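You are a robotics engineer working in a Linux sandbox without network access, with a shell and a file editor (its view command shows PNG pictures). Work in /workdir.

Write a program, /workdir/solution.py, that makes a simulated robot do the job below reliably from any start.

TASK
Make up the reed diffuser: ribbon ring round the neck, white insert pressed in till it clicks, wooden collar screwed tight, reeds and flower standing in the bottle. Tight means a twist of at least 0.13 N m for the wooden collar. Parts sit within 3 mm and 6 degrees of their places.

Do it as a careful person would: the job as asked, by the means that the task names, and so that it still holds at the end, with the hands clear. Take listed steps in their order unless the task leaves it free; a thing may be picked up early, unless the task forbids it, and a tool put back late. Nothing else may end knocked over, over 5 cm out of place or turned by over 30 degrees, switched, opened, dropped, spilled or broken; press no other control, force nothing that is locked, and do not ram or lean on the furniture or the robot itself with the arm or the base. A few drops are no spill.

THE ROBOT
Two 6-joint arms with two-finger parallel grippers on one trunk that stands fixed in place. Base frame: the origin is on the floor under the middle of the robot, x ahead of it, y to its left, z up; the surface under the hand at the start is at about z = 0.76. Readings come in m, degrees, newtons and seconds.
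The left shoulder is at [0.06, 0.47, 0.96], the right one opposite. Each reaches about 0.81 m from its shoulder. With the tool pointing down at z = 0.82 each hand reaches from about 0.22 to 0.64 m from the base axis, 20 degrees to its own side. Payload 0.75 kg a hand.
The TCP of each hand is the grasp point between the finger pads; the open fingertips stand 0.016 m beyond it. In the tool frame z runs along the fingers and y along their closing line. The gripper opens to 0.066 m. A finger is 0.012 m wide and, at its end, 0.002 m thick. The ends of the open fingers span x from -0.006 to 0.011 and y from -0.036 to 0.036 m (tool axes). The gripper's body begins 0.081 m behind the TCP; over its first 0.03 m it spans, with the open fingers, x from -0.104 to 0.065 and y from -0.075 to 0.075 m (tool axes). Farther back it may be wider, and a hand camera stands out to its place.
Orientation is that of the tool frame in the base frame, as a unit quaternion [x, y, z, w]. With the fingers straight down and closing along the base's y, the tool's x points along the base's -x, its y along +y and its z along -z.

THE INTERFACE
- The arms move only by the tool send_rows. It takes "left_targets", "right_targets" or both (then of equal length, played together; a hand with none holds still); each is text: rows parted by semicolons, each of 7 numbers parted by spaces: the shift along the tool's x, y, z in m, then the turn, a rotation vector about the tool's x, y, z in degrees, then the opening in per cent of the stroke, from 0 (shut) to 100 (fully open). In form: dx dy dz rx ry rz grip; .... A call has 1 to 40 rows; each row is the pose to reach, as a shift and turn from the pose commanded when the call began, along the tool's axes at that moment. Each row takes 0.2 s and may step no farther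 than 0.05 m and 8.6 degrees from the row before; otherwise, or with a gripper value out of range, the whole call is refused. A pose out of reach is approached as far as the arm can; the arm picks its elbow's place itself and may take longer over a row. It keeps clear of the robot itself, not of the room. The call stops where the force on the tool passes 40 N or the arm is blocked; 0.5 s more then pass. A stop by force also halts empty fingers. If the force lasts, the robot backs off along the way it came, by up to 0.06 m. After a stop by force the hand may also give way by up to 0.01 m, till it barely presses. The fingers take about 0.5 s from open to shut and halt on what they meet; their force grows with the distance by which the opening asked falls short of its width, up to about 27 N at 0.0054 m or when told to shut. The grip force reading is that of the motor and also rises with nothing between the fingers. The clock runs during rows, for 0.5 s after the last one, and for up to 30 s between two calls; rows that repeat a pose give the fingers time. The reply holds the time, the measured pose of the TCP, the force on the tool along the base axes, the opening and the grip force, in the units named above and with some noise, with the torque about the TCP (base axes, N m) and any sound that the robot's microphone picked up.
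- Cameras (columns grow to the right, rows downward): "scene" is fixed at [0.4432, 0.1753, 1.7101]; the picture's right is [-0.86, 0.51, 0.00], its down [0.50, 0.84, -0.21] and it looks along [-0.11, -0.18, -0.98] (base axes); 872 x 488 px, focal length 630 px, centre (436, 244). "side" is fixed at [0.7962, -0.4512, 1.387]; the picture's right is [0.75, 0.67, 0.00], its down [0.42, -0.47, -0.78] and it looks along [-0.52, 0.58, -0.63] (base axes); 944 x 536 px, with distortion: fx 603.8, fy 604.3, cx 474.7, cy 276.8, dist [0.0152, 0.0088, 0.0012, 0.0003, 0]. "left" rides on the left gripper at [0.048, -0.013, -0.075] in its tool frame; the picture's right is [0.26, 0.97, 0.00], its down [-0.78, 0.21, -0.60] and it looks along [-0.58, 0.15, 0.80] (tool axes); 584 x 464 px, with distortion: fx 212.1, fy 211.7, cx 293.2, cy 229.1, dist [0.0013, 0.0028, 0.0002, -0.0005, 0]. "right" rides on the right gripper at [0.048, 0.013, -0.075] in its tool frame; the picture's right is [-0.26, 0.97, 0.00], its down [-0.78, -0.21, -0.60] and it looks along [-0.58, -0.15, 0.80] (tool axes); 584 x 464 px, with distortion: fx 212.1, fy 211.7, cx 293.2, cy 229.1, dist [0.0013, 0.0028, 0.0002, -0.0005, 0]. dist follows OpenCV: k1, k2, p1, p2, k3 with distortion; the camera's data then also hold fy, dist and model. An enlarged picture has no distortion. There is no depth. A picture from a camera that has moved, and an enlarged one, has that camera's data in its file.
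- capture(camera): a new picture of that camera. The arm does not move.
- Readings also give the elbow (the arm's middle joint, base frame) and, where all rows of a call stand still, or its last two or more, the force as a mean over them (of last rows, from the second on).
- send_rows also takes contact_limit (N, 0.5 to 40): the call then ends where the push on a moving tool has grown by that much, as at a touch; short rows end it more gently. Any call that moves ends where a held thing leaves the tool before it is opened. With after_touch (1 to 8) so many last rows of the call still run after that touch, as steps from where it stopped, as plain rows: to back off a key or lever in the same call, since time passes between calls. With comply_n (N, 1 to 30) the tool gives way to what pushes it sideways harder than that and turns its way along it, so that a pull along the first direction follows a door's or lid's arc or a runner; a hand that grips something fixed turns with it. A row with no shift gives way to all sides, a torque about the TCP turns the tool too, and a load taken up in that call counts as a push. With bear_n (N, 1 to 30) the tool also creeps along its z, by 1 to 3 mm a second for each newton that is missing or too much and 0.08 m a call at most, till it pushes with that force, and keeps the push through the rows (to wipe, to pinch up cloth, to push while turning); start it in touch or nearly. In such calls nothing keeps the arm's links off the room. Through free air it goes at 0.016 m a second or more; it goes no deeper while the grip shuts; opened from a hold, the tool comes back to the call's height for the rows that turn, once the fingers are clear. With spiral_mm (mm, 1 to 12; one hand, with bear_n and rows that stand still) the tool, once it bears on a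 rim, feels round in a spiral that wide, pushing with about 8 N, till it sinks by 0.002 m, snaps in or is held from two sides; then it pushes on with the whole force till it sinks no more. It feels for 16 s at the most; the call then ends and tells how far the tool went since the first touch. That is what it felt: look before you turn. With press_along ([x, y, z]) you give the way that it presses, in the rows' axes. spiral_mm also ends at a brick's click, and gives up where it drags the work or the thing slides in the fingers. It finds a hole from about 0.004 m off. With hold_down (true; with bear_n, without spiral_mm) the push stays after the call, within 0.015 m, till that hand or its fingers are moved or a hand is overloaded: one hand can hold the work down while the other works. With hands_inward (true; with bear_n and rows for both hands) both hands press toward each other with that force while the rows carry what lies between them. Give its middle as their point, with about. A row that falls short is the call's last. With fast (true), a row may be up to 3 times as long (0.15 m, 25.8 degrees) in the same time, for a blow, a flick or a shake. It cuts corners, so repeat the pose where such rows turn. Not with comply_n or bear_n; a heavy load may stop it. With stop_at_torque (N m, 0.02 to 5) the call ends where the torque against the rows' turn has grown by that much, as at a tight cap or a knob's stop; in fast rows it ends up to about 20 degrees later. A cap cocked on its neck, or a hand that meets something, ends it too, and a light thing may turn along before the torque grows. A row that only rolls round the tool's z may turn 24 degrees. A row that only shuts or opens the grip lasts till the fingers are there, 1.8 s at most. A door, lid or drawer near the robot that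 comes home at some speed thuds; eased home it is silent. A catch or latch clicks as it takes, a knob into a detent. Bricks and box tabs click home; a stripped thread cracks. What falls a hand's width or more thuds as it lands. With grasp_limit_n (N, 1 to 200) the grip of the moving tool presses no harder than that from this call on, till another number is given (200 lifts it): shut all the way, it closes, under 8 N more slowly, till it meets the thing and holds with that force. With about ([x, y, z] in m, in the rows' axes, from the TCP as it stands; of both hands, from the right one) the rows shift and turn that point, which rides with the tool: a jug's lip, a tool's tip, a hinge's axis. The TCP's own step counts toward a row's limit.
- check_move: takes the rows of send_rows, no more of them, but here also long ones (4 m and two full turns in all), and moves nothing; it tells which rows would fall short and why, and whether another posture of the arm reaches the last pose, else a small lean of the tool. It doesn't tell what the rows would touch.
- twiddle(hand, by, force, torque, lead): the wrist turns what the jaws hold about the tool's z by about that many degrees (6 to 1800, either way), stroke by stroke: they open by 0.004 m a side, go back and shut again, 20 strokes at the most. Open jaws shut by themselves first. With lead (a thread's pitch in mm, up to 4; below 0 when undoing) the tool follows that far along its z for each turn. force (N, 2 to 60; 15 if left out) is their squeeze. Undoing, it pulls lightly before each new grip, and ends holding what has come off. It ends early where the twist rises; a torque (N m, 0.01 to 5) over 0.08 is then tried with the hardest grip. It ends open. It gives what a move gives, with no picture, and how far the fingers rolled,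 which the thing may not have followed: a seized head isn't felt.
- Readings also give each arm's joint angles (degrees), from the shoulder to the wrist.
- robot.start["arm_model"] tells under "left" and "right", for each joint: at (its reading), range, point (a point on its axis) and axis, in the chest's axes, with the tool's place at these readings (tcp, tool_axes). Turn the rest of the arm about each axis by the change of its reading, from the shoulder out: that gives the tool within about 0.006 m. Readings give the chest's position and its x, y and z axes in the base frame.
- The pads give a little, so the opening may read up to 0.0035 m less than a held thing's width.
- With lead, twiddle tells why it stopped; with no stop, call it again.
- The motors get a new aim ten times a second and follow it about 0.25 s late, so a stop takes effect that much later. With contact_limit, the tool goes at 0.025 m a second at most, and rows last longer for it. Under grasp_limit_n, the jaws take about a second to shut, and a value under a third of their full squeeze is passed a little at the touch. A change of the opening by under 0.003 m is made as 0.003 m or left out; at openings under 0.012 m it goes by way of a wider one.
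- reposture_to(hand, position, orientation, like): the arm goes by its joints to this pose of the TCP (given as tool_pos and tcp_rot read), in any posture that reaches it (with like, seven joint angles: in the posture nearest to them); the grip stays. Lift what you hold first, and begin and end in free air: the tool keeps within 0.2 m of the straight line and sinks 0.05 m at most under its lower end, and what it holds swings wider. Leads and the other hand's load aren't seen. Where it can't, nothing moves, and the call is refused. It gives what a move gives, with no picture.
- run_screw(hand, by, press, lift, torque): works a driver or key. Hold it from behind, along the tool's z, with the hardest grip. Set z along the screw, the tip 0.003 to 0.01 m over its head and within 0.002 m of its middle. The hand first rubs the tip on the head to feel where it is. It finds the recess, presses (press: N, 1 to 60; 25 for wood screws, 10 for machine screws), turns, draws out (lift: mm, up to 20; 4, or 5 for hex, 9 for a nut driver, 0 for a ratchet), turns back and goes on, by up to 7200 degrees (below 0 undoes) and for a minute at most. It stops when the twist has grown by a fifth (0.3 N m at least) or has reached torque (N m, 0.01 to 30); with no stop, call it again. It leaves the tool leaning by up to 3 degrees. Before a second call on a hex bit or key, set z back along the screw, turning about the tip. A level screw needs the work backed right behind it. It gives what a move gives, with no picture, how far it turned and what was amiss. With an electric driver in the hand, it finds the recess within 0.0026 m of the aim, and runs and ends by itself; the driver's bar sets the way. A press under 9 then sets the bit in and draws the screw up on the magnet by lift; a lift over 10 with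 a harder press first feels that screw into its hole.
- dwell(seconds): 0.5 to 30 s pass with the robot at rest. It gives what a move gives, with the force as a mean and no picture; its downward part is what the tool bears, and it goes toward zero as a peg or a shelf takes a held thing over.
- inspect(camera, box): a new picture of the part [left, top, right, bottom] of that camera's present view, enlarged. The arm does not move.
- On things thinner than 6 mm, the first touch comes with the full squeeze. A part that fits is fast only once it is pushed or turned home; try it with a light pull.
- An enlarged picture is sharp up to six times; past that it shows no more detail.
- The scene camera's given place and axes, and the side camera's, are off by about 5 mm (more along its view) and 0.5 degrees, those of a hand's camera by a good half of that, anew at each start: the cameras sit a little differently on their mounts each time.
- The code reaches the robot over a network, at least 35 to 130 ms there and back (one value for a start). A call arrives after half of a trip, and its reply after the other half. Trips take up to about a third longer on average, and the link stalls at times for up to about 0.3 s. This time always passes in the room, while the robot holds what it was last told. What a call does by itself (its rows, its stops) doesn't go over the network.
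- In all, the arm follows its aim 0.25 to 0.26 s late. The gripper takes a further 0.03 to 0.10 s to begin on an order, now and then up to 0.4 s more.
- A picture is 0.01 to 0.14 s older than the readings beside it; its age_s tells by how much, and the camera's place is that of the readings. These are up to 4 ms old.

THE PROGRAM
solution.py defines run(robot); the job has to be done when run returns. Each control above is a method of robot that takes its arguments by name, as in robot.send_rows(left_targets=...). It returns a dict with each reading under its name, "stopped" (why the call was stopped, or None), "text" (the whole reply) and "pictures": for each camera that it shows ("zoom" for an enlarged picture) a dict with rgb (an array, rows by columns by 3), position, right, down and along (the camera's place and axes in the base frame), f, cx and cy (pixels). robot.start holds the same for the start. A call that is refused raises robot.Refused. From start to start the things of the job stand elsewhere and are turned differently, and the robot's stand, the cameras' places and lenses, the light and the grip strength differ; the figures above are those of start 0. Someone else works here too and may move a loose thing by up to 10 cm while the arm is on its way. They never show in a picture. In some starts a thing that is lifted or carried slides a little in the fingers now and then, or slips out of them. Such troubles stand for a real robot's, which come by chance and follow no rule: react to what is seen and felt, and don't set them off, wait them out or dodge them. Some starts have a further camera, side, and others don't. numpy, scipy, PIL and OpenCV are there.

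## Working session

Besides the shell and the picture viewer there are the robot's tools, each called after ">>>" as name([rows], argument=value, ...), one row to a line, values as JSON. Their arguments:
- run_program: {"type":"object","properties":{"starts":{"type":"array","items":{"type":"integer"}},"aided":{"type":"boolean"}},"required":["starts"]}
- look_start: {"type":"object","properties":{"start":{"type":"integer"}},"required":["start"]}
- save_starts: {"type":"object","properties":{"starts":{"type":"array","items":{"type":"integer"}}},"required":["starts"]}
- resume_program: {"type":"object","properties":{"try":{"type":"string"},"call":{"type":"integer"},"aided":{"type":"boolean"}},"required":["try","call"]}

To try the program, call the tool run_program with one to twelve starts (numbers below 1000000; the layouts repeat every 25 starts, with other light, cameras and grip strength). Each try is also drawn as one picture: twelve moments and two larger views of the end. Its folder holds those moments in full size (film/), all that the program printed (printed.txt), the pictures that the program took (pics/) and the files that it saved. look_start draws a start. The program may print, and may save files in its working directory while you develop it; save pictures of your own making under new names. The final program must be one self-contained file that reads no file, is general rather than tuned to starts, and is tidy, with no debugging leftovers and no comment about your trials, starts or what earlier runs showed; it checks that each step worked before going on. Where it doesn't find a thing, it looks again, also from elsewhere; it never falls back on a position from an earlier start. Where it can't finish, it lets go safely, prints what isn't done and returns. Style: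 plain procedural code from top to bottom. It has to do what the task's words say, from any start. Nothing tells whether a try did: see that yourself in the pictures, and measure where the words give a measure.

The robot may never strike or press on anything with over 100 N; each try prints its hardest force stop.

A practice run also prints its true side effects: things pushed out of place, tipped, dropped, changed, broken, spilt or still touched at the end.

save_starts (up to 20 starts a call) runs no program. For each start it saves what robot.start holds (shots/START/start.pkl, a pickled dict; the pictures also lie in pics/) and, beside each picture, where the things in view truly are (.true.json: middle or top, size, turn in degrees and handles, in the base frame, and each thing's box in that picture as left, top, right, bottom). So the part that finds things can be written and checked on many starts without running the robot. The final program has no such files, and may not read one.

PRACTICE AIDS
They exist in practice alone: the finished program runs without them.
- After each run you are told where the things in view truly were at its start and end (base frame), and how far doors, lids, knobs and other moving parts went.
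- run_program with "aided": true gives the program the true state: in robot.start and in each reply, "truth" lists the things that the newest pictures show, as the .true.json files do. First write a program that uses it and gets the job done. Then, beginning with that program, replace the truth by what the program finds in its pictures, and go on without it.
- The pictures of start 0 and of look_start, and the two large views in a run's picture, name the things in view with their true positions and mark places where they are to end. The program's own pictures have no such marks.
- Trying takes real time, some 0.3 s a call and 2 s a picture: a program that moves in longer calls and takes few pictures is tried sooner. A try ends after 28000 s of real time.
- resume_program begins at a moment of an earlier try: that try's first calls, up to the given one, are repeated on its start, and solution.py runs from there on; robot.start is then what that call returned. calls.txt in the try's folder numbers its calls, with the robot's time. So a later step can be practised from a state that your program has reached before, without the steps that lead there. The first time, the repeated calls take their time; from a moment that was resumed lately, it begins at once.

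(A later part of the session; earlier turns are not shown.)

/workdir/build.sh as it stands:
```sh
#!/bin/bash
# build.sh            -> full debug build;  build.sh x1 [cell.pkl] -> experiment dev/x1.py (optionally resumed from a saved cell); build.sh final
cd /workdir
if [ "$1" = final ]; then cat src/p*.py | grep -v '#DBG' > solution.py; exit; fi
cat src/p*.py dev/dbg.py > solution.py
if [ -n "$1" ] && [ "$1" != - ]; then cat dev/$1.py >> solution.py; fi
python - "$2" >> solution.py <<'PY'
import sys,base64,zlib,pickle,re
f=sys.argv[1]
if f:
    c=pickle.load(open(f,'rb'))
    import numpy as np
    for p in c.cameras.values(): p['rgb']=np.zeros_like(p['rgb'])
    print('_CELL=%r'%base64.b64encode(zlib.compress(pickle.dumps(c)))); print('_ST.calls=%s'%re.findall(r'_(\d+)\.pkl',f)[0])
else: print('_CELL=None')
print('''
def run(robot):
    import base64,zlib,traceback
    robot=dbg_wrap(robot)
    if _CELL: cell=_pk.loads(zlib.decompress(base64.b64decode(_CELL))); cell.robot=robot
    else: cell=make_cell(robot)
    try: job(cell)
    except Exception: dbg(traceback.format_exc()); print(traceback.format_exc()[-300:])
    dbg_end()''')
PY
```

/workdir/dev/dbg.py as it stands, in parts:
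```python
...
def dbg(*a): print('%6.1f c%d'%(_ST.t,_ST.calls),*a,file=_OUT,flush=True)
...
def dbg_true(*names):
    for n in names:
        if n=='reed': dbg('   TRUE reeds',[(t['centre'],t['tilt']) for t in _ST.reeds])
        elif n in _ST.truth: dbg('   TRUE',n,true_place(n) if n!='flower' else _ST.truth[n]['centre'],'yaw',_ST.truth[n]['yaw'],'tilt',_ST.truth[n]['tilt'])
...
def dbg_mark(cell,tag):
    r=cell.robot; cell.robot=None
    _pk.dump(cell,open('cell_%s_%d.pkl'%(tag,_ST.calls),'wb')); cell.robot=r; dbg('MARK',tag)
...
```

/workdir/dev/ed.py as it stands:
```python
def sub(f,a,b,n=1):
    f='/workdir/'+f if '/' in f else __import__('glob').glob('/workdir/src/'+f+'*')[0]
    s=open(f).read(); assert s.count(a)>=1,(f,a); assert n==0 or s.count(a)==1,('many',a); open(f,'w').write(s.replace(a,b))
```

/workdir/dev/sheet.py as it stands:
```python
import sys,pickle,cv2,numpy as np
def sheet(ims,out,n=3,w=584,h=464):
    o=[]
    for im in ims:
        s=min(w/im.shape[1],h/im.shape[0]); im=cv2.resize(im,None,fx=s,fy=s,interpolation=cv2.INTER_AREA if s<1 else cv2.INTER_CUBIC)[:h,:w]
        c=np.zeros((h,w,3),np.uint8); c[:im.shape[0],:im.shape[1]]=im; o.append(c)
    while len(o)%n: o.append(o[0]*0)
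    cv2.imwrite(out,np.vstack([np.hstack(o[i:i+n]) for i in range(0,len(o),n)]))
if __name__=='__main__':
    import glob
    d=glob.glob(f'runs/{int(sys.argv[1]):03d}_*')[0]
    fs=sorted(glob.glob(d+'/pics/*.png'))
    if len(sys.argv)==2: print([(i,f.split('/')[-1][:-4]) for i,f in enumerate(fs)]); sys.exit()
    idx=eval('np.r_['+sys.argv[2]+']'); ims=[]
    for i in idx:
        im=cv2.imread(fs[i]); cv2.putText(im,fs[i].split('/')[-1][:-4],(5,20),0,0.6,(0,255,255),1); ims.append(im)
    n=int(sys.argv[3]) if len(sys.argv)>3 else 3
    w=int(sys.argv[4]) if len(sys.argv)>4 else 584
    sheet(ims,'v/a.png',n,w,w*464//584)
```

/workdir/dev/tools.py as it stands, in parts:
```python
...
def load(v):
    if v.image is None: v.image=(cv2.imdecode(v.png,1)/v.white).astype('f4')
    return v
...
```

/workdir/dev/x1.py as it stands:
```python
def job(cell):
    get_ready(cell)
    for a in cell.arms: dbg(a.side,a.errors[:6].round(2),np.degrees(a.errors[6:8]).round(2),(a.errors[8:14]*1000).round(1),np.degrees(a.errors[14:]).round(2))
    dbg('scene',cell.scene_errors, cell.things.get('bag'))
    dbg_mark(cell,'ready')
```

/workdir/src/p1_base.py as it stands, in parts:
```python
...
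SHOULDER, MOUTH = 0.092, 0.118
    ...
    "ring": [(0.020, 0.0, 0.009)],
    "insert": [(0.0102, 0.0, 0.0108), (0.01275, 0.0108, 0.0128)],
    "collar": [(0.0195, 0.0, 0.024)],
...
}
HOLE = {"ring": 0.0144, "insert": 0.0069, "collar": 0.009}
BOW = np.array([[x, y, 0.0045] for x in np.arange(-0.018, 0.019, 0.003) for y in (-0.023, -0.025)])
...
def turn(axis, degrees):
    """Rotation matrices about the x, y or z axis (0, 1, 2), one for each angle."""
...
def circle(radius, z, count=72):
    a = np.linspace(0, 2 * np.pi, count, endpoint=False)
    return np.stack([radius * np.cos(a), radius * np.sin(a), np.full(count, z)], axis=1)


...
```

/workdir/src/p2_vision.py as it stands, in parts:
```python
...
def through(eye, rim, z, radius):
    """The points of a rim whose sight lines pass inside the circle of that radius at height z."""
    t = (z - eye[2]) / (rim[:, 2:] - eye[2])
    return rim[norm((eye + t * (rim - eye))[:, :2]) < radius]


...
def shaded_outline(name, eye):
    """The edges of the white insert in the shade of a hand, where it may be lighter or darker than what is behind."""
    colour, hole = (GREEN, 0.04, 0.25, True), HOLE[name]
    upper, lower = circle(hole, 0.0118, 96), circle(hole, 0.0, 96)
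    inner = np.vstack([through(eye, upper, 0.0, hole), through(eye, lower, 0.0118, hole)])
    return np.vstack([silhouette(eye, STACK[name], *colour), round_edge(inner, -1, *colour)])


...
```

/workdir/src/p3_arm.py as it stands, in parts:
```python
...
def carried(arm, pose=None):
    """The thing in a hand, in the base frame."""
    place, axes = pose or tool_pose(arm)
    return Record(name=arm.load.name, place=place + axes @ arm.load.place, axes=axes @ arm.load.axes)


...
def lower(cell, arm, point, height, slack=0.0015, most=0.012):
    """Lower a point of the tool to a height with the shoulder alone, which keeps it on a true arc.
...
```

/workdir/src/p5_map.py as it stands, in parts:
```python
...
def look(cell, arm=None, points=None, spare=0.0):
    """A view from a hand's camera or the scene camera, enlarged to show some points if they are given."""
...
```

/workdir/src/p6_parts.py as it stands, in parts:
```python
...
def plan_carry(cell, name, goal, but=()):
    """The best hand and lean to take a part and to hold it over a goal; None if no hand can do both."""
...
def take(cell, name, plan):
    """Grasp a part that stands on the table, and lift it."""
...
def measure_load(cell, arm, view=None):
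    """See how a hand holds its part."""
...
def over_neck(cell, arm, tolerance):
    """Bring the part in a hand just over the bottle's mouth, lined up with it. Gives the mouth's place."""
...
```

```bash
cd /workdir && cat src/p5_map.py src/p6_parts.py dev/dbg.py dev/x3.py
```

```text
# ---------------------------------------------------------------- looking, and calibrating by what is seen

SCENE_ERRORS = np.array([0.005, 0.005, 0.008, 0.008, 0.008, 0.008])
GOOD_MATCH = {"ring": 0.6, "insert": 0.75, "collar": 0.7, "bottle": 0.5, "block": 0.45}
LANDMARKS = ("ring", "insert", "collar", "bottle")


def scene_pose(cell, errors):
    eye, axes = camera_frame(cell.cameras["scene"])
    return eye + errors[:3], spin(errors[3:]) @ axes


def lens(cell, arm, pose=None):
    """The geometry of a hand's camera, or with no arm the scene camera's, without a picture."""
    picture = cell.cameras[arm.side if arm else "scene"]
    eye, axes = camera_on_tool(arm, *(pose or tool_pose(arm)), arm.errors) if arm else scene_pose(cell, cell.scene_errors)
    return Record(eye=eye, axes=axes, focal=np.full(2, picture["f"]), centre=np.array([picture["cx"], picture["cy"]]),
                  size=np.array(picture["rgb"].shape[1::-1]))


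def look(cell, arm=None, points=None, spare=0.0):
    """A view from a hand's camera or the scene camera, enlarged to show some points if they are given."""
    camera, wide = arm.side if arm else "scene", lens(cell, arm)
    box = None
    if points is not None:
        points = np.atleast_2d(points)
        pixels = np.clip(project(wide, points), 0, wide.size)
        half = np.ptp(pixels, axis=0) / 2 + spare * wide.focal / norm(points - wide.eye).min()
        half = wide.size * np.clip(np.max(half / wide.size), 1 / 12, 0.5)
        middle = np.clip((pixels.min(axis=0) + pixels.max(axis=0)) / 2, half, wide.size - half)
        box = [int(round(value)) for value in np.r_[middle - half, middle + half]] if half[0] < 0.45 * wide.size[0] else None
    if box:
        picture = cell.robot.inspect(camera=camera, box=box)["pictures"]["zoom"]
    else:
        picture = cell.robot.capture(camera=camera)["pictures"][camera]
    if arm:
        eye, axes = camera_frame(picture)
        arm.read_axes = axes @ arm.mount[1].T
        arm.read_place = eye - arm.read_axes @ arm.mount[0]
        wide = lens(cell, arm)
    view = make_view(picture, wide.eye, wide.axes)
    view.arm = arm
    view.screens = np.vstack([placed(finger_beads(each.opening), *tool_pose(each)) if each is arm else arm_now(each)
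                              for each in cell.arms])
    dbg_look(cell, view)  #DBG
    return view


def behind(eye, points, screens):
    """Whether beads lie between the eye and each point."""
    sight, centres = points - eye, screens[:, :3] - eye
    along = unit(sight) @ centres.T
    hit = (norm(centres) ** 2 - along ** 2 < screens[:, 3] ** 2) & (along > 0) & (along < norm(sight)[:, None] + 0.002)
    return hit.any(axis=1)


def refit(cell, view, thing, screens=(), **options):
    """Fit a thing in a view, leaving out what the arms and the given things hide."""
    screens = np.vstack([view.screens, thing_beads(screens)])
    found = fit(view, thing, hidden=lambda points: behind(view.eye, points, screens), **options)
    found.good = found.match >= GOOD_MATCH[thing.name] and found.count >= 25
    dbg_fit(cell, view, found)  #DBG
    return found


def others_than(cell, name):
    held = [carried(arm) for arm in cell.arms if arm.load is not None]
    return [thing for thing in list(cell.things.values()) + held if thing.name not in (name, "bag", "reed", "flower")]


def face_bow(view, ring):
    """Turn a fitted ring so that its bow lies on its -y side."""
    yaws = np.arange(0, 360, 5)
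    bows = BOW @ np.swapaxes(turn(2, yaws), 1, 2)
    shown = ~crosses((view.eye - ring.place) @ ring.axes, bows.reshape(-1, 3), [(0.021, 0, 0.009)], np.inf)
    rgb = sample(view.image, project(view, ring.place + bows @ ring.axes.T))
    pink = ramp(rgb @ PINK / np.maximum(rgb[..., 1], 0.1), 0.15, 0.5) - 0.3
    ring.axes = ring.axes @ turn(2, yaws[np.argmax(np.sum(pink * shown.reshape(pink.shape), axis=1))])
    return ring


def locate(cell, view, name, near, radius, lean=1.0):
    """A thing's pose on the table within radius of a place, or None."""
    size = radius + (0.09 if name == "block" else 0.045)
    screens = others_than(cell, name) if lean < 2 else ()
    for guess in spot(view, name, table_grid(near[:2] - size, near[:2] + size)):
        if np.abs(guess.place - near)[:2].max() < radius:
            found = refit(cell, view, guess, screens, reach=0.006, lean=lean)
            if found.count:
                found = refit(cell, view, Record(name=name, place=found.place, axes=turn(2, heading(found.axes[:, 0]))),
                              screens, reach=0.0025, lean=lean)
            if found.good and abs(found.place[2] - TABLE) < 0.02 + 0.1 * norm(found.place - view.eye):
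                return face_bow(view, found) if name == "ring" else found
    return None


def on_table(view, found):
    """A fitted thing, set upright and slid along its line of sight to stand on the table."""
    middle = 0.5 * (BLOCK[2] if found.name == "block" else STACK[found.name][-1][2])
    sight = found.place + middle * found.axes[:, 2] - view.eye
    place = view.eye + sight * (TABLE + middle - view.eye[2]) / sight[2] - middle * Z
    return Record(name=found.name, place=place, axes=turn(2, heading(found.axes[:, 0])))


def add_sighting(cell, view, found, thing):
    """Keep where a camera saw the middle of a thing, for the calibration."""
    middle = 0.5 * STACK[thing.name][-1][2]
    local = (found.place + middle * found.axes[:, 2] - view.eye) @ view.axes
    pixel = norm(local) / view.focal[0]
    deep = norm(local) * (0.004 + 0.6 * pixel / (2 * STACK[thing.name][0][0]))
    spread = np.eye(3) * (0.0005 ** 2 + (0.4 * pixel) ** 2) + np.outer(unit(local), unit(local)) * deep ** 2
    arm = view.arm
    cell.sightings.append(Record(arm=arm, thing=thing, middle=middle, local=local,
                                 weight=np.linalg.cholesky(np.linalg.inv(spread * (4 if thing.name == "bottle" else 1))).T,
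                                 reading=(arm.joints, arm.read_place, arm.read_axes) if arm else None))


def calibrate(cell):
    """Find the errors of the arms and cameras, and the places of things, that agree best with all sightings."""
    things = list({id(seen.thing): seen.thing for seen in cell.sightings}.values())
    spreads = np.r_[ARM_ERRORS, ARM_ERRORS, SCENE_ERRORS]
    groups = []
    for index, arm in enumerate(cell.arms + [None]):
        own = [seen for seen in cell.sightings if seen.arm is arm]
        if own:
            groups.append(Record(
                arm=arm, errors=slice(index * len(ARM_ERRORS), (index + 1) * len(ARM_ERRORS)),
                which=[[id(thing) for thing in things].index(id(seen.thing)) for seen in own],
                height=np.array([seen.thing.place[2] + seen.middle for seen in own]),
                local=np.array([seen.local for seen in own]), weight=np.array([seen.weight for seen in own]),
                reading=[np.array(part) for part in zip(*[seen.reading for seen in own])] if arm else None))

    def misfit(values):
        errors, places = values[:len(spreads)] * spreads, values[len(spreads):].reshape(-1, 2) * 0.01
        parts = [values[:len(spreads)]]
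        for group in groups:
            own = errors[group.errors]
            eye, axes = camera_on_tool(group.arm, *true_frame(group.arm, *group.reading, own), own) if group.arm \
                else scene_pose(cell, own)
            local = ((np.c_[places[group.which], group.height] - eye)[:, None] @ axes)[:, 0]
            off = (group.weight @ (local - group.local)[..., None])[..., 0]
            size = np.maximum(norm(off), 1e-6)[:, None]
            parts.append((off / size * np.sqrt(np.log1p((size / softness) ** 2)) * softness).ravel())
        return np.concatenate(parts)

    values = np.r_[np.r_[cell.arms[0].errors, cell.arms[1].errors, cell.scene_errors] / spreads,
                   np.ravel([thing.place[:2] for thing in things]) / 0.01]
    for softness in (12, 2.5):
        values = least_squares(misfit, values, max_nfev=12).x
    errors = values[:len(spreads)] * spreads
    cell.arms[0].errors, cell.arms[1].errors, cell.scene_errors = np.split(errors, [len(ARM_ERRORS), 2 * len(ARM_ERRORS)])
    for thing, place in zip(things, values[len(spreads):].reshape(-1, 2) * 0.01):
        thing.place = np.r_[place, thing.place[2]]
    dbg_calibration(cell, misfit(values)[len(spreads):].reshape(-1, 3))  #DBG


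def set_thing(cell, thing):
    """Put a thing on the map. A block comes with a reed in every hole that may still hold one."""
    cell.things[thing.name] = thing
    if thing.name == "block":
        for index in cell.full_holes:
            cell.things[index] = Record(name="reed", place=thing.place + thing.axes @ REED_HOLES[index] + 0.004 * Z, axes=np.eye(3))


def note_bag(cell, view):
    """The gift bag is the one tall thing near the work; its teal bow gives it away."""
    pixels = project(view, cell.bag_grid)
    rgb = sample(view.image, pixels)
    cell.bag_votes += [(rgb[..., 2] > 1.5 * rgb[..., 0] + 0.08) & (rgb[..., 1] > 1.3 * rgb[..., 0]), in_view(view, pixels)]
    score = cv2.blur(cell.bag_votes[0] / (cell.bag_votes[1] + 0.5), (7, 7))
    if score.max() > 0.2:
        place = cell.bag_grid.reshape(-1, 3)[np.argmax(score)]
        cell.things["bag"] = Record(name="bag", place=np.array([place[0] + 0.03, place[1], TABLE]), axes=np.eye(3))


def survey(cell, names):
    """Look for things from the scene camera and map them; gives the names of those that it doesn't find."""
    view, missing = look(cell), []
    for name in names:
        known = cell.things.pop(name, None)
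        found = None
        for guess in spot(view, name, table_grid()):
            close = look(cell, None, guess.place + [0 * Z, 0.1 * Z * (name == "bottle")], 0.09 if name == "block" else 0.05)
            found = locate(cell, close, name, guess.place, 0.012, lean=2.0)
            if found:
                break
        if found:
            thing = on_table(close, found)
            if known and name in LANDMARKS and norm(thing.place - known.place) < 0.004:
                thing = known
            elif name in LANDMARKS:
                add_sighting(cell, close, found, thing)
            set_thing(cell, thing)
        else:
            missing.append(name)
    return missing


def viewpoints(cell, arm, targets, count):
    """Postures high over the table, as unlike each other as can be, from which a hand's camera sees the targets."""
    random, tries = cell.random, 1500
    place = np.c_[random.uniform(0.2, 0.48, tries), targets[:, 1].mean() + random.uniform(-0.3, 0.3, tries),
                  random.uniform(1.0, 1.14, tries)]
    over = random.random(tries) < 0.4
    axes = tool_axes(heading(place - arm.shoulder) + random.uniform(-45, 45, tries),
                     np.where(over, random.uniform(25, 85, tries), random.uniform(0, 40, tries)),
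                     180 * over + random.uniform(-80, 80, tries))
    joints = joints_for(arm, place, axes)
    joints = joints[(range_left(joints) > 4) & (np.abs(joints[:, 3]) < 90)][:400]
    hand = hand_beads(arm.opening, arm.load)
    centres, _ = arm_beads(arm, joints, hand)
    joints = joints[(clearance(arm, joints, hand, obstacles(cell, arm)) > 0.055) & (centres[..., 0].max(axis=1) < 0.56)]
    seen = []
    for pose in zip(*links(arm, joints)[2:]):
        view = lens(cell, arm, pose)
        free = ~behind(view.eye, targets, placed(finger_beads(arm.opening) + [0, 0, 0, 0.008], *pose))
        seen.append(np.sum(free & in_view(view, project(view, targets), 50) & (ray(view, project(view, targets))[:, 2] < -0.55)))
    joints = joints[np.array(seen) >= min(np.percentile(seen, 70), 3)]
    scale = np.array([2, 2, 2, 1, 1.5, 0.6])
    chosen = [joints[np.argmin(norm((joints - arm.joints) * scale))]]
    while len(chosen) < count:
        chosen.append(joints[np.argmax(norm((joints[:, None] - np.array(chosen)) * scale).min(axis=1))])
    return sorted(chosen, key=lambda posture: posture[5])


def calibrate_arm(cell, arm):
    """Look at the mapped parts from several postures and learn where this arm and its camera truly are."""
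    names = [name for name in LANDMARKS if name in cell.things]
    for joints in viewpoints(cell, arm, np.array([cell.things[name].place for name in names]), 7):
        travel(cell, arm, joints, margin=0.05)
        view = look(cell, arm)
        note_bag(cell, view)
        for name in names:
            thing = cell.things[name]
            if in_view(view, project(view, thing.place), 15):
                found = locate(cell, view, name, thing.place, 0.06, lean=3.0)
                if found:
                    add_sighting(cell, view, found, thing)
        calibrate(cell)
    park(cell, arm)


def make_cell(robot):
    grid = table_grid((0.45, -0.45), (0.85, 0.45))[::6, ::6] + 0.99 * Z
    return Record(robot=robot, cameras=robot.start["pictures"], arms=[make_arm(robot.start, side) for side in ("left", "right")],
                  random=np.random.default_rng(0), things={}, sightings=[], scene_errors=np.zeros(6),
                  full_holes=list(range(len(REED_HOLES))), bag_grid=grid, bag_votes=np.zeros((2,) + grid.shape[:2]))


def get_ready(cell):
    """Clear the scene camera's view, map the table and calibrate both arms."""
    for arm in cell.arms:
        slide(cell, arm, max(1.12 - arm.read_place[2], 0) * Z, 0.03)
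        travel(cell, arm, rest_posture(arm))
    note_bag(cell, look(cell))
    survey(cell, LANDMARKS + ("block",))
    for arm in cell.arms:
        calibrate_arm(cell, arm)


# ---------------------------------------------------------------- taking and setting down the round parts

# How each part is held: its width, the grip force, the height on it where the pads' middle line
# crosses its axis, and the height of the fingers' lowest corner.
GRASP = {"ring": Record(width=0.040, force=12, height=0.007, floor=0.002),
         "insert": Record(width=0.026, force=200, height=0.012, floor=0.005),
         "collar": Record(width=0.039, force=200, height=0.016, floor=0.006),
         "bottle": Record(width=0.026, force=200, height=0.111, floor=0.103)}
BEARINGS = np.arange(0, 360, 15.0)


def grip_point(name, lean):
    """The point of the tool that goes to a part's axis."""
    grasp, lean = GRASP[name], np.radians(lean)
    return (FINGERTIP - (grasp.height - grasp.floor - 0.006 * np.sin(lean)) / np.cos(lean)) * Z


def raised(arm, joints, height):
    """The posture in which the shoulder alone has lifted the TCP by a height."""
    return landing(arm, joints, 0 * Z, links(arm, joints)[2][2] + height)


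def merits(cell, arm, point, place, axes, hand, but=(), spare=0.03):
    """For each way to turn the tool: the posture that has its point at place, and from 0 to 1 how well it suits."""
    joints = joints_for(arm, place - axes @ point, axes)
    merit = np.minimum(range_left(joints) / 6, range_left(joints + 10 * RAISE) / 2)
    avoid = obstacles(cell, arm, but, other=False)
    for rise in (0, 3, 6, 9):
        able = merit > 0
        gap = clearance(arm, joints[able] + rise * RAISE, hand, avoid, spare)
        merit[able] = np.minimum(merit[able], (gap - 0.002) / 0.016)
    return joints, np.minimum(merit, 1)


def awkwardness(joints):
    return 0.0015 * np.abs(joints[..., 3]) + 0.0005 * np.abs(joints[..., 5])


def best_pose(cell, arm, point, place, axes, hand, but=(), allowed=True):
    joints, merit = merits(cell, arm, point, place, axes, hand, but)
    score = np.where((merit > 0) & allowed, 1 + merit - awkwardness(joints), -9)
    best = np.argmax(score)
    return Record(arm=arm, point=point, axes=axes[best], joints=joints[best], score=score[best])


def plan_carry(cell, name, goal, but=()):
    """The best hand and lean to take a part and to hold it over a goal; None if no hand can do both."""
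    thing, grasp, plans = cell.things[name], GRASP[name], []
    hand = hand_beads(min(grasp.width + 0.022, STROKE))
    for lean in (0, 10, 20, 30, 40, 50):
        axes, point = tool_axes(BEARINGS, lean), grip_point(name, lean)
        beside_bow = np.abs(axes[:, :, 1] @ thing.axes[:, 1]) < 0.55 if name == "ring" else True
        for arm in cell.arms:
            plan = best_pose(cell, arm, point, thing.place + grasp.height * Z, axes, hand, (name,), beside_bow)
            if plan.score > 0:
                plan.score = min(plan.score, best_pose(cell, arm, point, goal + grasp.height * Z, axes, hand, (name,) + but).score)
                plan.score -= 0.008 * lean
                plans.append(plan)
    plans = [plan for plan in plans if plan.score > 0]
    return max(plans, key=lambda plan: plan.score, default=None)


def go_over(cell, arm, joints, height):
    """Bring a hand to stand some height over a posture, with the other arm out of the way."""
    park(cell, other_arm(cell, arm))
    travel(cell, arm, raised(arm, joints, height))


def look_at_part(cell, arm, name):
    """Measure a part on the table with a hand's camera; gives how far it is from where it was thought to be."""
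    thing = cell.things[name]
    top = STACK[name][-1][2] * Z
    for spare, radius in ((0.04, 0.012), (0.5, 0.12)):
        view = look(cell, arm, thing.place + [0 * top, top], spare)
        found = locate(cell, view, name, thing.place, radius)
        if found:
            set_thing(cell, on_table(view, found))
            return norm(cell.things[name].place - thing.place)
    raise RuntimeError(f"the {name} isn't where it was")


def holding(arm):
    width = GRASP[arm.load.name].width
    return width - 0.006 < arm.opening < width + 0.004


def take(cell, name, plan):
    """Grasp a part that stands on the table, and lift it."""
    arm, grasp = plan.arm, GRASP[name]
    set_grip(cell, arm, grasp.width + 0.022)
    go_over(cell, arm, plan.joints, 0.06)
    if look_at_part(cell, arm, name) > 0.01:
        raise RuntimeError(f"the {name} has been moved")
    for height in (0.03, 0):
        place = cell.things[name].place + grasp.height * Z
        line_up(cell, arm, plan.point, place, plan.axes, 0.0012)
        if not lower(cell, arm, plan.point, place[2] + height, 0.004 if height else 0.0012):
            raise RuntimeError(f"the hand doesn't get down to the {name}")
        if not height:
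            break
        if look_at_part(cell, arm, name) > 0.005:
            raise RuntimeError(f"the {name} has been moved")
    dbg("   at grasp", (point_at(arm, exact_joints(arm), plan.point) - place) * 1000, place)  #DBG
    set_grip(cell, arm, 0, grasp.force)
    hold(arm, cell.things.pop(name))
    arm.load.place[1] -= (arm.load.place + grasp.height * arm.load.axes[:, 2])[1]
    dbg("   opening", arm.opening)  #DBG
    if not holding(arm):
        raise RuntimeError(f"the hand missed the {name}")
    lift(cell, arm, 0.05)


def lift(cell, arm, height):
    joints = exact_joints(arm)
    shift_joints(cell, arm, raised(arm, joints, height + 0.015) - joints, 0.6)


def measure_load(cell, arm, view=None):
    """See how a hand holds its part."""
    thing = carried(arm)
    view = view or look(cell, arm, thing.place + [0 * Z, STACK[thing.name][-1][2] * thing.axes[:, 2]], 0.7 * GRASP[thing.name].width)
    edges_of = shaded_outline if thing.name == "insert" else outline
    found = refit(cell, view, thing, reach=0.003, slack=(0.004,) * 3, lean=8.0, edges_of=edges_of)
    if found.count:
        found = refit(cell, view, found, reach=0.001, slack=(0.002,) * 3, lean=4.0, edges_of=edges_of)
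    dbg("   load", found.match, (found.place - thing.place) * 1000, found.axes[:2, 2] * 57.3)  #DBG
    if not holding(arm) or not found.good:
        raise RuntimeError(f"the {thing.name} has slipped in the fingers")
    hold(arm, found)


def measure_bottle(cell, arm):
    """Measure the bottle closely, from a hand that is over it."""
    bottle = cell.things["bottle"]
    view = look(cell, arm, bottle.place + [0.06 * Z, (MOUTH + 0.01) * Z], 0.03)
    screens = others_than(cell, "bottle")
    found = refit(cell, view, bottle, screens, reach=0.002, slack=(0.002, 0.002, 0.001), lean=0.3, edges_of=rim_outline)
    if found.count:
        found = refit(cell, view, found, screens, reach=0.0007, slack=(0.002,) * 3, lean=0.3, edges_of=rim_outline)
    dbg("   bottle", found.match, (found.place + MOUTH * found.axes[:, 2] - bottle.place - MOUTH * Z) * 1000, found.axes[:2, 2] * 57.3)  #DBG
    if not found.good:
        raise RuntimeError("the bottle isn't where it was")
    return view, found.place + MOUTH * found.axes[:, 2]


def upright(arm):
    """The ways to turn a tool so that its load stands upright."""
    level = swing(arm.load.axes[:, 2], -Z)
    return turn(2, BEARINGS) @ turn(1, 180) @ level


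def over_neck(cell, arm, tolerance):
    """Bring the part in a hand just over the bottle's mouth, lined up with it. Gives the mouth's place."""
    name = arm.load.name
    mouth = cell.things["bottle"].place + MOUTH * Z
    plan = best_pose(cell, arm, arm.load.place, mouth, upright(arm), hand_beads(STROKE), ("bottle", "ring", "insert"))
    if plan.score < 0:
        raise RuntimeError(f"the hand can't hold the {name} over the bottle")
    go_over(cell, arm, plan.joints, 0.055)
    look_at_part(cell, arm, "bottle")
    for height in (0.025, 0.008, None):
        view, mouth = measure_bottle(cell, arm)
        measure_load(cell, arm)
        axes = swing(plan.axes @ arm.load.axes[:, 2], Z) @ plan.axes
        line_up(cell, arm, arm.load.place, mouth, axes, 0.001 if height else tolerance)
        if height:
            lower(cell, arm, arm.load.place, mouth[2] + height, 0.003)
    return mouth


def release(cell, arm, width):
    set_grip(cell, arm, width)
    cell.things[arm.load.name], arm.load = carried(arm), None
import pickle as _pk, time as _time
np.set_printoptions(precision=4,suppress=True,linewidth=220)
_OUT=open('out.txt','w'); _VIEWS=[]; _ST=Record(t=0,truth={},calls=0,reeds=[],joints=False)
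_N={'ribbon ring':'ring','neck insert':'insert','wooden collar':'collar','diffuser bottle':'bottle','reed block':'block','wood flower':'flower'}
def dbg(*a): print('%6.1f c%d'%(_ST.t,_ST.calls),*a,file=_OUT,flush=True)
def _truth(r):
    if 'truth' in r:
        reeds=[]
        for t in r['truth']:
            if t['name']=='reed': reeds.append(t)
            if t['name'] in _N: _ST.truth[_N[t['name']]]=t
        if reeds: _ST.reeds=reeds
def dbg_wrap(robot):
    _truth(robot.start)
    def wrap(name):
        f=getattr(robot,name)
        def g(**k):
            r=f(**k); _ST.calls+=1; _truth(r); _ST.t=r.get('time_s',_ST.t); return r
        return g
    return Record(start=robot.start,Refused=robot.Refused,**{n:wrap(n) for n in('send_rows','capture','inspect','reposture_to','twiddle','dwell')})
def dbg_reply(cell,arm,r):
    extra=[l for l in r['text'].split('\n') if not l.startswith(('left_','right_','chest','right joints','left joints','truth','time_s'))]
    if _ST.joints: dbg('      J',arm.side[0],'aim',np.round(arm.aim,2),'lag',np.round(exact_joints(arm)-arm.aim,2),'p',np.round(tool_pose(arm)[0]*1000,1),'F',arm.force,'T',np.array(r[arm.side+'_wrist_torque']),'o',arm.opening)
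    if extra: dbg('   TEXT',arm.side,' | '.join(extra)[:400])
def true_place(name):
    t=_ST.truth.get(name)
    if t is None: return None
    c=np.array(t['centre'],float)
    if name=='ring': c=c+turn(2,t['yaw'])@[0,0.003,0]
    return c-Z*t['size'][2]/2
def dbg_true(*names):
    for n in names:
        if n=='reed': dbg('   TRUE reeds',[(t['centre'],t['tilt']) for t in _ST.reeds])
        elif n in _ST.truth: dbg('   TRUE',n,true_place(n) if n!='flower' else _ST.truth[n]['centre'],'yaw',_ST.truth[n]['yaw'],'tilt',_ST.truth[n]['tilt'])
def dbg_look(cell,v):
    v.index=len(_VIEWS); v.fits=[]
    a=v.arm
    _VIEWS.append(dict(t=_ST.t,call=_ST.calls,image=np.round(v.image*v.white).astype('u1'),white=v.white,eye=v.eye,axes=v.axes,focal=v.focal,centre=v.centre,size=v.size,screens=v.screens,
        cam=a.side if a else 'scene',tool=tool_pose(a) if a else None,opening=a.opening if a else None,fits=v.fits,truth=dict(_ST.truth),reeds=list(_ST.reeds),things={k:dict(name=t.name,place=t.place,axes=t.axes) for k,t in cell.things.items()}))
def dbg_fit(cell,v,f):
    v.fits.append({k:x for k,x in vars(f).items() if k in('name','place','axes','match','count','debug','good')})
def dbg_calibration(cell,res):
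    e=[(t.place-true_place(k))[:2]*1000 for k,t in cell.things.items() if k in LANDMARKS and true_place(k) is not None]
    dbg('   calib n',len(res),'res',np.percentile(norm(res),[50,90,100]).round(1),'err',np.round(e,1).tolist())
def dbg_state(cell):
    return dict(arms=[vars(a) for a in cell.arms],cell={k:v for k,v in vars(cell).items() if k not in('robot','arms','sightings')})
def dbg_mark(cell,tag):
    r=cell.robot; cell.robot=None
    _pk.dump(cell,open('cell_%s_%d.pkl'%(tag,_ST.calls),'wb')); cell.robot=r; dbg('MARK',tag)
def dbg_end():
    for v in _VIEWS:
        v['image']=cv2.imencode('.png',v['image'],[cv2.IMWRITE_PNG_COMPRESSION,1])[1]
    _pk.dump(_VIEWS,open('views.pkl','wb'))
def job(cell):
    goal=cell.things['bottle'].place+MOUTH*Z; _ST.joints=True
    plan=plan_carry(cell,'insert',goal,('bottle','ring')); arm=plan.arm
    dbg('plan',arm.side,plan.joints,plan.score,plan.axes[:,2]); dbg_true('insert')
    take(cell,'insert',plan);    dbg_mark(cell,'held')
    measure_load(cell,arm); dbg_true('insert'); dbg(carried(arm).place)
    mouth=over_neck(cell,arm,0.0003); dbg_true('insert','bottle'); dbg(carried(arm).place,mouth)
    dbg_mark(cell,'over')
    dbg(lower(cell,arm,arm.load.place,mouth[2]-0.004)); dbg(carried(arm).place,mouth)
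    measure_bottle(cell,arm); measure_load(cell,arm); dbg_true('insert','bottle'); dbg(carried(arm).place,mouth)
    release(cell,arm,0.04); lift(cell,arm,0.03); look(cell,arm,mouth,0.03); dbg_true('insert','bottle')
    dbg_mark(cell,'in')
```

View /workdir/start0/pics/000_side.png

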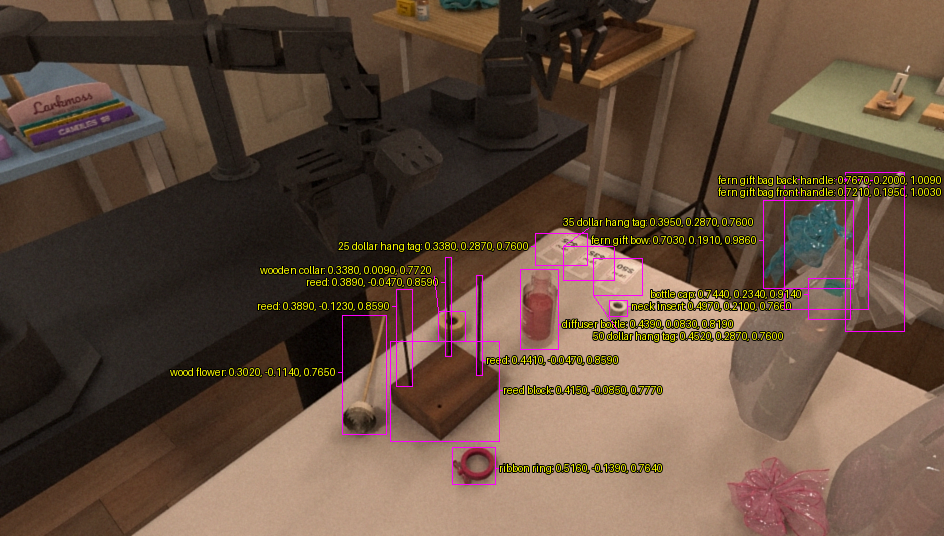

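```bash
cd /workdir && cat dev/tools.py dev/show.py dev/x2.py dev/x4.py dev/ed.py; ls runs; cat runs/022_start0/out.txt | cut -c1-220 | tail -40
```

```text
import pickle, json, glob, sys, os
sys.path.insert(0,'/workdir/dev')
from sheet import sheet
for f in sorted(glob.glob('/workdir/src/p*.py')): exec(compile(open(f).read(),f,'exec'))
np.set_printoptions(precision=4,suppress=True,linewidth=200)
NAMES={'ring':'ribbon ring','insert':'neck insert','collar':'wooden collar','bottle':'diffuser bottle','block':'reed block','flower':'wood flower'}
def rawview(p,white=None): return make_view(p,np.array(p['position']),np.c_[p['right'],p['down'],p['along']],white)
def loadpic(f):
    f=f.replace('.png','')
    p={k:(np.array(v) if isinstance(v,list) else v) for k,v in json.load(open(f+'.json')).items()}; p['rgb']=cv2.imread(f+'.png')[:,:,::-1]; return p
def start_truth(s):
    T={}
    for f in glob.glob(f'/workdir/shots/{s%25}/pics/*.true.json'):
        for t in json.load(open(f))['things']:
            for k,n in NAMES.items():
                if t['name']==n: T[k]=t
    return T
def draw(view,fits,scale=1,crop=False):
    im=np.clip(view.image[:,:,::-1]*190,0,255).astype('u1')
    if crop:
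        P=np.vstack([f.debug[0] for f in fits if hasattr(f,'debug')] or [view.size[None]/2]); P=np.clip(P,0,view.size-1)
        c=(P.min(0)+P.max(0))/2; r=max(np.ptp(P,axis=0).max()*0.6,15); scale=crop/2/r; o=c-r
    else: o=np.zeros(2)
    im=cv2.warpAffine(im,np.array([[scale,0,-o[0]*scale],[0,scale,-o[1]*scale]]),(crop,crop) if crop else tuple((view.size*scale).astype(int)),flags=cv2.INTER_CUBIC)
    for f in fits:
        if not hasattr(f,'debug'): continue
        for a,b,g,u in zip(*f.debug[:4]):
            cv2.circle(im,tuple(np.round(np.clip((a-o)*scale,-1e4,1e4)*16).astype(int)),18,(0,255,0) if g else (0,0,255) if u else (255,0,0),-1,cv2.LINE_AA,4)
    return im
def label(im,t):
    cv2.putText(im,t,(4,14),0,0.45,(0,0,0),3); cv2.putText(im,t,(4,14),0,0.45,(0,255,255),1); return im
def rundir(n): return glob.glob(f'/workdir/runs/{int(n):03d}_*')[0] if '_' not in str(n) else f'/workdir/runs/{n}'
def views(n):
    out=[]
    for k,v in enumerate(pickle.load(open(rundir(n)+'/views.pkl','rb'))):
        v=Record(**v); v.png=v.image; v.k=k; v.fits=[Record(**f) for f in v.fits]; v.things={a:Record(**t) for a,t in v.things.items()}; v.image=None; out.append(v)
    return out
def load(v):
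    if v.image is None: v.image=(cv2.imdecode(v.png,1)/v.white).astype('f4')
    return v
def lastfits(v): return list({f.name:f for f in v.fits}.values())
exec(open('/workdir/dev/tools.py').read())
V=views(sys.argv[1])
if len(sys.argv)==2:
    print(' '.join(f"{v.k}:{v.cam[0]}{int(v.focal[0])}@{v.call}"+''.join(f"[{f.name[:3]}{f.match:.2f}]" for f in lastfits(v)) for v in V)); sys.exit()
n=int(sys.argv[3]) if len(sys.argv)>3 else 3; w=int(sys.argv[4]) if len(sys.argv)>4 else 584
ims=[label(draw(load(V[i]),lastfits(V[i]) if len(sys.argv)<6 else []),f'{V[i].k} {V[i].cam} c{V[i].call} '+' '.join(f'{f.name} {f.match:.2f}' for f in lastfits(V[i]))) for i in eval('np.r_['+sys.argv[2]+']')]
sheet(ims,'v/a.png',n,w,w*464//584)
def vantage(cell,arm,target,dist,elev,bear=None):
    r=cell.random; n=3000
    b=r.uniform(-180,180,n) if bear is None else bear+r.uniform(-10,10,n)
    eye=target+dist*(turn(2,b)@turn(1,-elev))[:,:,0]
    axes=tool_axes(r.uniform(-180,180,n),r.uniform(0,90,n),r.choice([0,180],n)+r.uniform(-20,20,n))
    place=eye-axes@arm.mount[0]
    d=unit(((target-eye)[:,None]@(axes@arm.mount[1]))[:,0])
    ok=(d[:,2]>0.8)&(d[:,1]<-0.1)&(np.abs(d[:,0])<0.3)
    j=joints_for(arm,place,axes); j=j[ok&(range_left(j)>3)]
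    if not len(j): return None
    c=clearance(arm,j,hand_beads(arm.opening),obstacles(cell,arm)); j=j[c>0.012]
    if not len(j): return None
    return j[np.argmin(norm(j-arm.joints))]
def job(cell):
    arm=cell.arms[0]; b=cell.things['bottle']
    for elev,dist in((80,0.15),(60,0.15),(45,0.15),(30,0.15),(15,0.15),(0,0.16)):
        j=vantage(cell,arm,b.place+0.105*Z,dist,elev)
        if j is None: dbg('none',elev); continue
        travel(cell,arm,j)
        look(cell,arm,b.place+[0*Z,0.118*Z],0.03); look(cell,arm,b.place+0.105*Z,0.03)
def vantage(cell,arm,target,dist,elev,bear=None):
    r=cell.random; n=3000
    b=r.uniform(-180,180,n) if bear is None else bear+r.uniform(-10,10,n)
    eye=target+dist*(turn(2,b)@turn(1,-elev))[:,:,0]
    axes=tool_axes(r.uniform(-180,180,n),r.uniform(0,90,n),r.choice([0,180],n)+r.uniform(-20,20,n))
    place=eye-axes@arm.mount[0]
    d=unit(((target-eye)[:,None]@(axes@arm.mount[1]))[:,0])
    ok=(d[:,2]>0.8)&(d[:,1]<-0.1)&(np.abs(d[:,0])<0.3)
    j=joints_for(arm,place,axes); j=j[ok&(range_left(j)>3)]
    if not len(j): return None
    c=clearance(arm,j,hand_beads(arm.opening),obstacles(cell,arm)); j=j[c>0.012]
    if not len(j): return None
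    return j[np.argmin(norm(j-arm.joints))]
def job(cell):
    left,arm=cell.arms; b=cell.things['bottle']; t=b.place+0.12*Z
    for elev,dist,bear in ((15,0.17,215),(15,0.17,-45),(20,0.17,45),(30,0.2,250)):
        j=None
        for k in range(6):
            if j is None: j=vantage(cell,arm,t,dist+0.015*k,elev,bear)
        if j is None: dbg('none',elev); continue
        try: travel(cell,arm,j)
        except RuntimeError as e: dbg(e); continue
        look(cell,arm,t,0.02); measure_bottle(cell,left); measure_load(cell,left); dbg(carried(left).place); dbg_true('insert')
def sub(f,a,b,n=1):
    f='/workdir/'+f if '/' in f else __import__('glob').glob('/workdir/src/'+f+'*')[0]
    s=open(f).read(); assert s.count(a)>=1,(f,a); assert n==0 or s.count(a)==1,('many',a); open(f,'w').write(s.replace(a,b))
002_start0
003_start0
004_start0
005_start0
006_start0
007_start0
007_start4
007_start6
007_start9
008_start0
009_start0
010_start0
011_start0
012_start0
013_start0
014_start0
015_start0
016_start0
017_start0
018_start0
019_start0
020_start0
021_start0
022_start0
023_start0
   0.0 c135    load 0.9337349397590361 [-0.4998  0.3632  1.639 ] [-1.5247  2.1106]
   0.0 c136    bottle 0.7736842105263158 [-0.3974  0.4542  0.2559] [-0.3238  0.1974]
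   0.0 c136    line_up [ 0.  -0.9 -0. ] [ 0.2 -0.4  0. ]
 188.2 c140    bottle 0.7707006369426752 [-0.1652  0.6906  0.3854] [-0.264   0.2775]
 188.2 c141    load 0.9404761904761905 [-0.0821 -0.1929 -0.0872] [0.8772 1.8227]
 188.2 c141 offset [ 0.0675 -0.0777  3.971 ] [0.8772 1.8227]
 188.2 c141    TRUE insert [0.439  0.084  0.8835] yaw -22.0 tilt 3
 188.2 c141    TRUE bottle [0.439 0.083 0.76 ] yaw -46.0 tilt 0
 188.2 c141 MARK hover
 189.4 c142       J l aim [43.3  43.45 51.66  5.4  87.08 -2.19] lag [-0.03  0.37  0.68 -0.08 -0.19 -0.08] p [440.3  82.6 902.8] F [-7.3  6.4  0. ] T [-0.14 -0.06  0.01] o 0.0248
 190.4 c143       J l aim [43.3  43.45 51.66  5.4  87.08 -2.19] lag [-0.04  0.46  0.58  0.03 -0.22 -0.1 ] p [440.4  82.1 902.5] F [ 0.6 -0.4  1.5] T [ 0.12  0.08 -0.03] o 0.0396
 190.4 c144    TRUE insert [0.44   0.082  0.8755] yaw -12.0 tilt 39
 190.4 c144    TRUE bottle [0.439 0.083 0.76 ] yaw -46.0 tilt 0
 190.4 c144 MARK in
```

```bash
cd /workdir && python - <<'E'
exec(open('/workdir/dev/ed.py').read())
sub('p1','''    "insert": [(0.0102, 0.0, 0.0108), (0.01275, 0.0108, 0.0128)],''','''    "insert": [(0.0096, 0.0, 0.0004), (0.01003, 0.0004, 0.0105), (0.0126, 0.0105, 0.0109),
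               (0.01296, 0.0109, 0.0122), (0.0125, 0.0122, 0.0127)],''')
sub('p1','"insert": 0.0069','"insert": 0.007')
sub('p2','upper, lower = circle(hole, 0.0118, 96), circle(hole, 0.0, 96)','upper, lower = circle(hole, 0.0117, 96), circle(hole, 0.0, 96)')
sub('p2','through(eye, lower, 0.0118, hole)','through(eye, lower, 0.0117, hole)')
E
cat > dev/x5.py <<'E'
def job(cell):
    cell.things['ring'].axes=turn(2,-45)
    goal=cell.things['bottle'].place+MOUTH*Z
    plan=plan_carry(cell,'collar',goal,('bottle','ring')); arm=plan.arm
    dbg('plan',arm.side,plan.joints,plan.score,plan.axes[:,2]); dbg_true('collar')
    take(cell,'collar',plan);    dbg_mark(cell,'held')
    measure_load(cell,arm); dbg_true('collar'); dbg(carried(arm).place)
    mouth=over_neck(cell,arm,0.0005); dbg_true('collar','bottle'); dbg(carried(arm).place,mouth)
    dbg_mark(cell,'over'); _ST.joints=True
    dbg(lower(cell,arm,arm.load.place,mouth[2]-0.012)); dbg(carried(arm).place,mouth)
    look(cell,arm,mouth,0.04); dbg_true('collar','bottle'); dbg(carried(arm).place,mouth)
    dbg_mark(cell,'on')
E
./build.sh x5 runs/018_start0/cell_ring_87.pkl
```

```text
(no output)
```

>>> resume_program(try="018_start0", call=87, aided=true)

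```text
start 0: the program ran to its end; ended at 171 s after 38 calls; force stops 0; side effects: rd collar is still touched; picture: runs/024_start0/film.png
truly, at the start (base frame, m): diffuser bottle middle [0.439, 0.083, 0.819], turned -46.0 degrees; ribbon ring middle [0.516, -0.139, 0.764], turned -17.0 degrees; reed middle [0.389, -0.047, 0.859], turned -90.0 degrees; reed middle [0.389, -0.123, 0.859], turned -90.0 degrees; reed middle [0.441, -0.047, 0.859], turned -90.0 degrees; wood flower middle [0.302, -0.114, 0.765], turned 39.0 degrees; neck insert middle [0.497, 0.21, 0.766], turned -7.0 degrees; wooden collar middle [0.338, 0.009, 0.772], turned 29.0 degrees; reed block middle [0.415, -0.085, 0.777], turned -90.0 degrees; 25 dollar hang tag middle [0.338, 0.287, 0.76], turned 177.0 degrees; 35 dollar hang tag middle [0.395, 0.287, 0.76], turned 180.0 degrees; 50 dollar hang tag middle [0.452, 0.287, 0.76], turned -177.0 degrees; fern gift bow middle [0.703, 0.191, 0.986], turned -88.0 degrees; fern gift bag front handle middle [0.721, 0.195, 1.003], turned -88.0 degrees; fern gift bag back handle middle [0.767, 0.2, 1.009], turned -90.0 degrees; bottle cap middle [0.744, 0.234, 0.914], turned -83.0 degrees
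truly, at the end (base frame, m): diffuser bottle middle [0.438, 0.083, 0.819], turned -46.0 degrees; ribbon ring middle [0.435, 0.082, 0.857], turned -41.0 degrees; reed middle [0.389, -0.047, 0.859], turned -90.0 degrees; reed middle [0.389, -0.123, 0.859], turned -90.0 degrees; reed middle [0.441, -0.047, 0.859], turned -90.0 degrees; wood flower middle [0.302, -0.114, 0.765], turned 39.0 degrees; neck insert middle [0.497, 0.21, 0.766], turned -7.0 degrees; wooden collar middle [0.438, 0.084, 0.881], turned 0.0 degrees; reed block middle [0.415, -0.085, 0.777], turned -90.0 degrees; 50 dollar hang tag middle [0.452, 0.287, 0.76], turned -177.0 degrees; 35 dollar hang tag middle [0.395, 0.287, 0.76], turned 180.0 degrees; 25 dollar hang tag middle [0.338, 0.287, 0.76], turned 177.0 degrees; packed bath pouf middle [0.696, 0.217, 0.815], turned -86.0 degrees; fern gift bow middle [0.703, 0.191, 0.986], turned -88.0 degrees; fern gift bag middle [0.736, 0.201, 0.861]; clear cap middle [0.75, 0.159, 0.934], turned -85.0 degrees
```

```bash
cd /workdir && cut -c1-230 runs/024_start0/out.txt; python dev/show.py 24
```

```text
   0.0 c87 plan left [60.0848 44.6038 75.8963 -5.8751 53.8203 49.8153] 1.886279712781418 [ 0.1677 -0.0449 -0.9848]
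   0.0 c87    TRUE collar [0.338 0.009 0.76 ] yaw 29.0 tilt 0
 133.5 c88    travel right 0 2 [ -8. -29. 108.   3.  80.  -9.] [0.052 0.221]
 137.7 c89    travel left 7 3 [60. 38. 76. -6. 54. 50.] [0.221 0.023]
 142.1 c91    line_up [ 3.  -3.1 -0. ] [-0.5 -0.1  0.2]
 143.9 c92    line_up [-2.4  3.4 -0. ] [0.5 0.3 0.1]
 145.5 c93    line_up [-0.1 -0.7 -0. ] [0.2 0.  0. ]
 147.5 c96    line_up [ 0.3 -1.8 -0. ] [-0.  -0.2 -0.4]
 148.9 c97    line_up [-0.2 -0.6 -0. ] [ 0.3 -0.  -0.2]
 150.9 c99    at grasp [-0.8437  1.8147  1.1835] [0.3395 0.0082 0.776 ]
 151.9 c100    opening 0.0367
 153.5 c101 MARK held
 153.5 c102    load 0.802547770700637 [ 0.3847 -0.4033 -0.7297] [-1.6886  4.6432]
 153.5 c102    TRUE collar [ 0.346 -0.004  0.81 ] yaw 29.0 tilt 6
 153.5 c102 [ 0.3481 -0.0059  0.8097]
 153.5 c102    travel left 3 3 [44. 27. 73.  3. 65. -1.] [0.025 0.046]
 156.4 c105    bottle 0.779874213836478 [-0.1001  0.3726  0.5385] [0.3186 0.0773]
 156.4 c106    load 0.8924050632911392 [-0.555   0.5248 -0.0658] [-1.9215  2.0457]
 156.4 c106    line_up [ 2.8 -2.7 -0. ] [-0.3 -0.4 -0. ]
 158.4 c107    line_up [-0.8  0.2 -0. ] [0.3 0.6 0.1]
 163.2 c114    bottle 0.7575757575757576 [-0.3157  0.8026  0.8138] [0.3739 0.0879]
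 163.2 c115    load 0.8924050632911392 [-0.013  -0.0047  0.014 ] [-2.5726  2.6281]
 163.2 c115    line_up [-1.3  1.2 -0. ] [0.6 0.5 0. ]
 164.8 c116    line_up [-1.3  0.6 -0. ] [ 0.3  0.7 -0.1]
 165.9 c117    line_up [ 0.1 -0.8 -0. ] [0.  0.4 0. ]
 167.7 c120    bottle 0.6048387096774194 [-0.5458  0.6775  0.1999] [-0.0286  0.2073]
 167.7 c121    load 0.8860759493670886 [ 0.0375  0.0097 -0.0117] [-0.9311  0.8769]
 167.7 c121    line_up [ 0.4 -0.2 -0. ] [ 0.1  0.1 -0.1]
 167.7 c121    TRUE collar [0.438 0.083 0.89 ] yaw -1.0 tilt 2
 167.7 c121    TRUE bottle [0.439 0.083 0.76 ] yaw -46.0 tilt 0
 167.7 c121 [0.4407 0.0808 0.8888] [0.44   0.0816 0.8782]
 167.7 c121 MARK over
 169.3 c122       J l aim [44.12 32.71 72.81  3.28 63.98 -1.27] lag [ 0.03 -0.13  0.65 -0.18 -0.17  0.18] p [437.8  83.9 901.2] F [-2.7  2.5  3.6] T [ 0.19  0.06 -0.02] o 0.0367
 170.1 c123       J l aim [44.12 33.21 72.81  3.28 63.98 -1.27] lag [ 0.03 -0.48  0.45 -0.17 -0.12  0.17] p [438.3  83.5 901. ] F [-4.2  4.3  8.8] T [ 0.05 -0.03  0.  ] o 0.0367
 170.9 c124       J l aim [44.12 33.67 72.81  3.28 63.98 -1.27] lag [ 0.01 -0.02  0.48 -0.19 -0.21  0.14] p [437.8  84.2 892.1] F [ 0.8 -0.3  5.6] T [ 0.29  0.19 -0.03] o 0.0367
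 170.9 c124 True
 170.9 c124 [0.4394 0.082  0.8677] [0.44   0.0816 0.8782]
 170.9 c125    TRUE collar [0.438 0.084 0.869] yaw 0.0 tilt 1
 170.9 c125    TRUE bottle [0.438 0.083 0.76 ] yaw -46.0 tilt 1
 170.9 c125 [0.4399 0.082  0.8679] [0.44   0.0816 0.8782]
 170.9 c125 MARK on
0:l657@91[col0.98] 1:l572@96[col0.98] 2:l618@102[col0.80] 3:l513@104[bot0.73] 4:l661@105[bot0.78] 5:l627@106[col0.89] 6:l636@114[bot0.76] 7:l627@115[col0.89] 8:l572@120[bot0.60] 9:l627@121[col0.89] 10:l600@125
```

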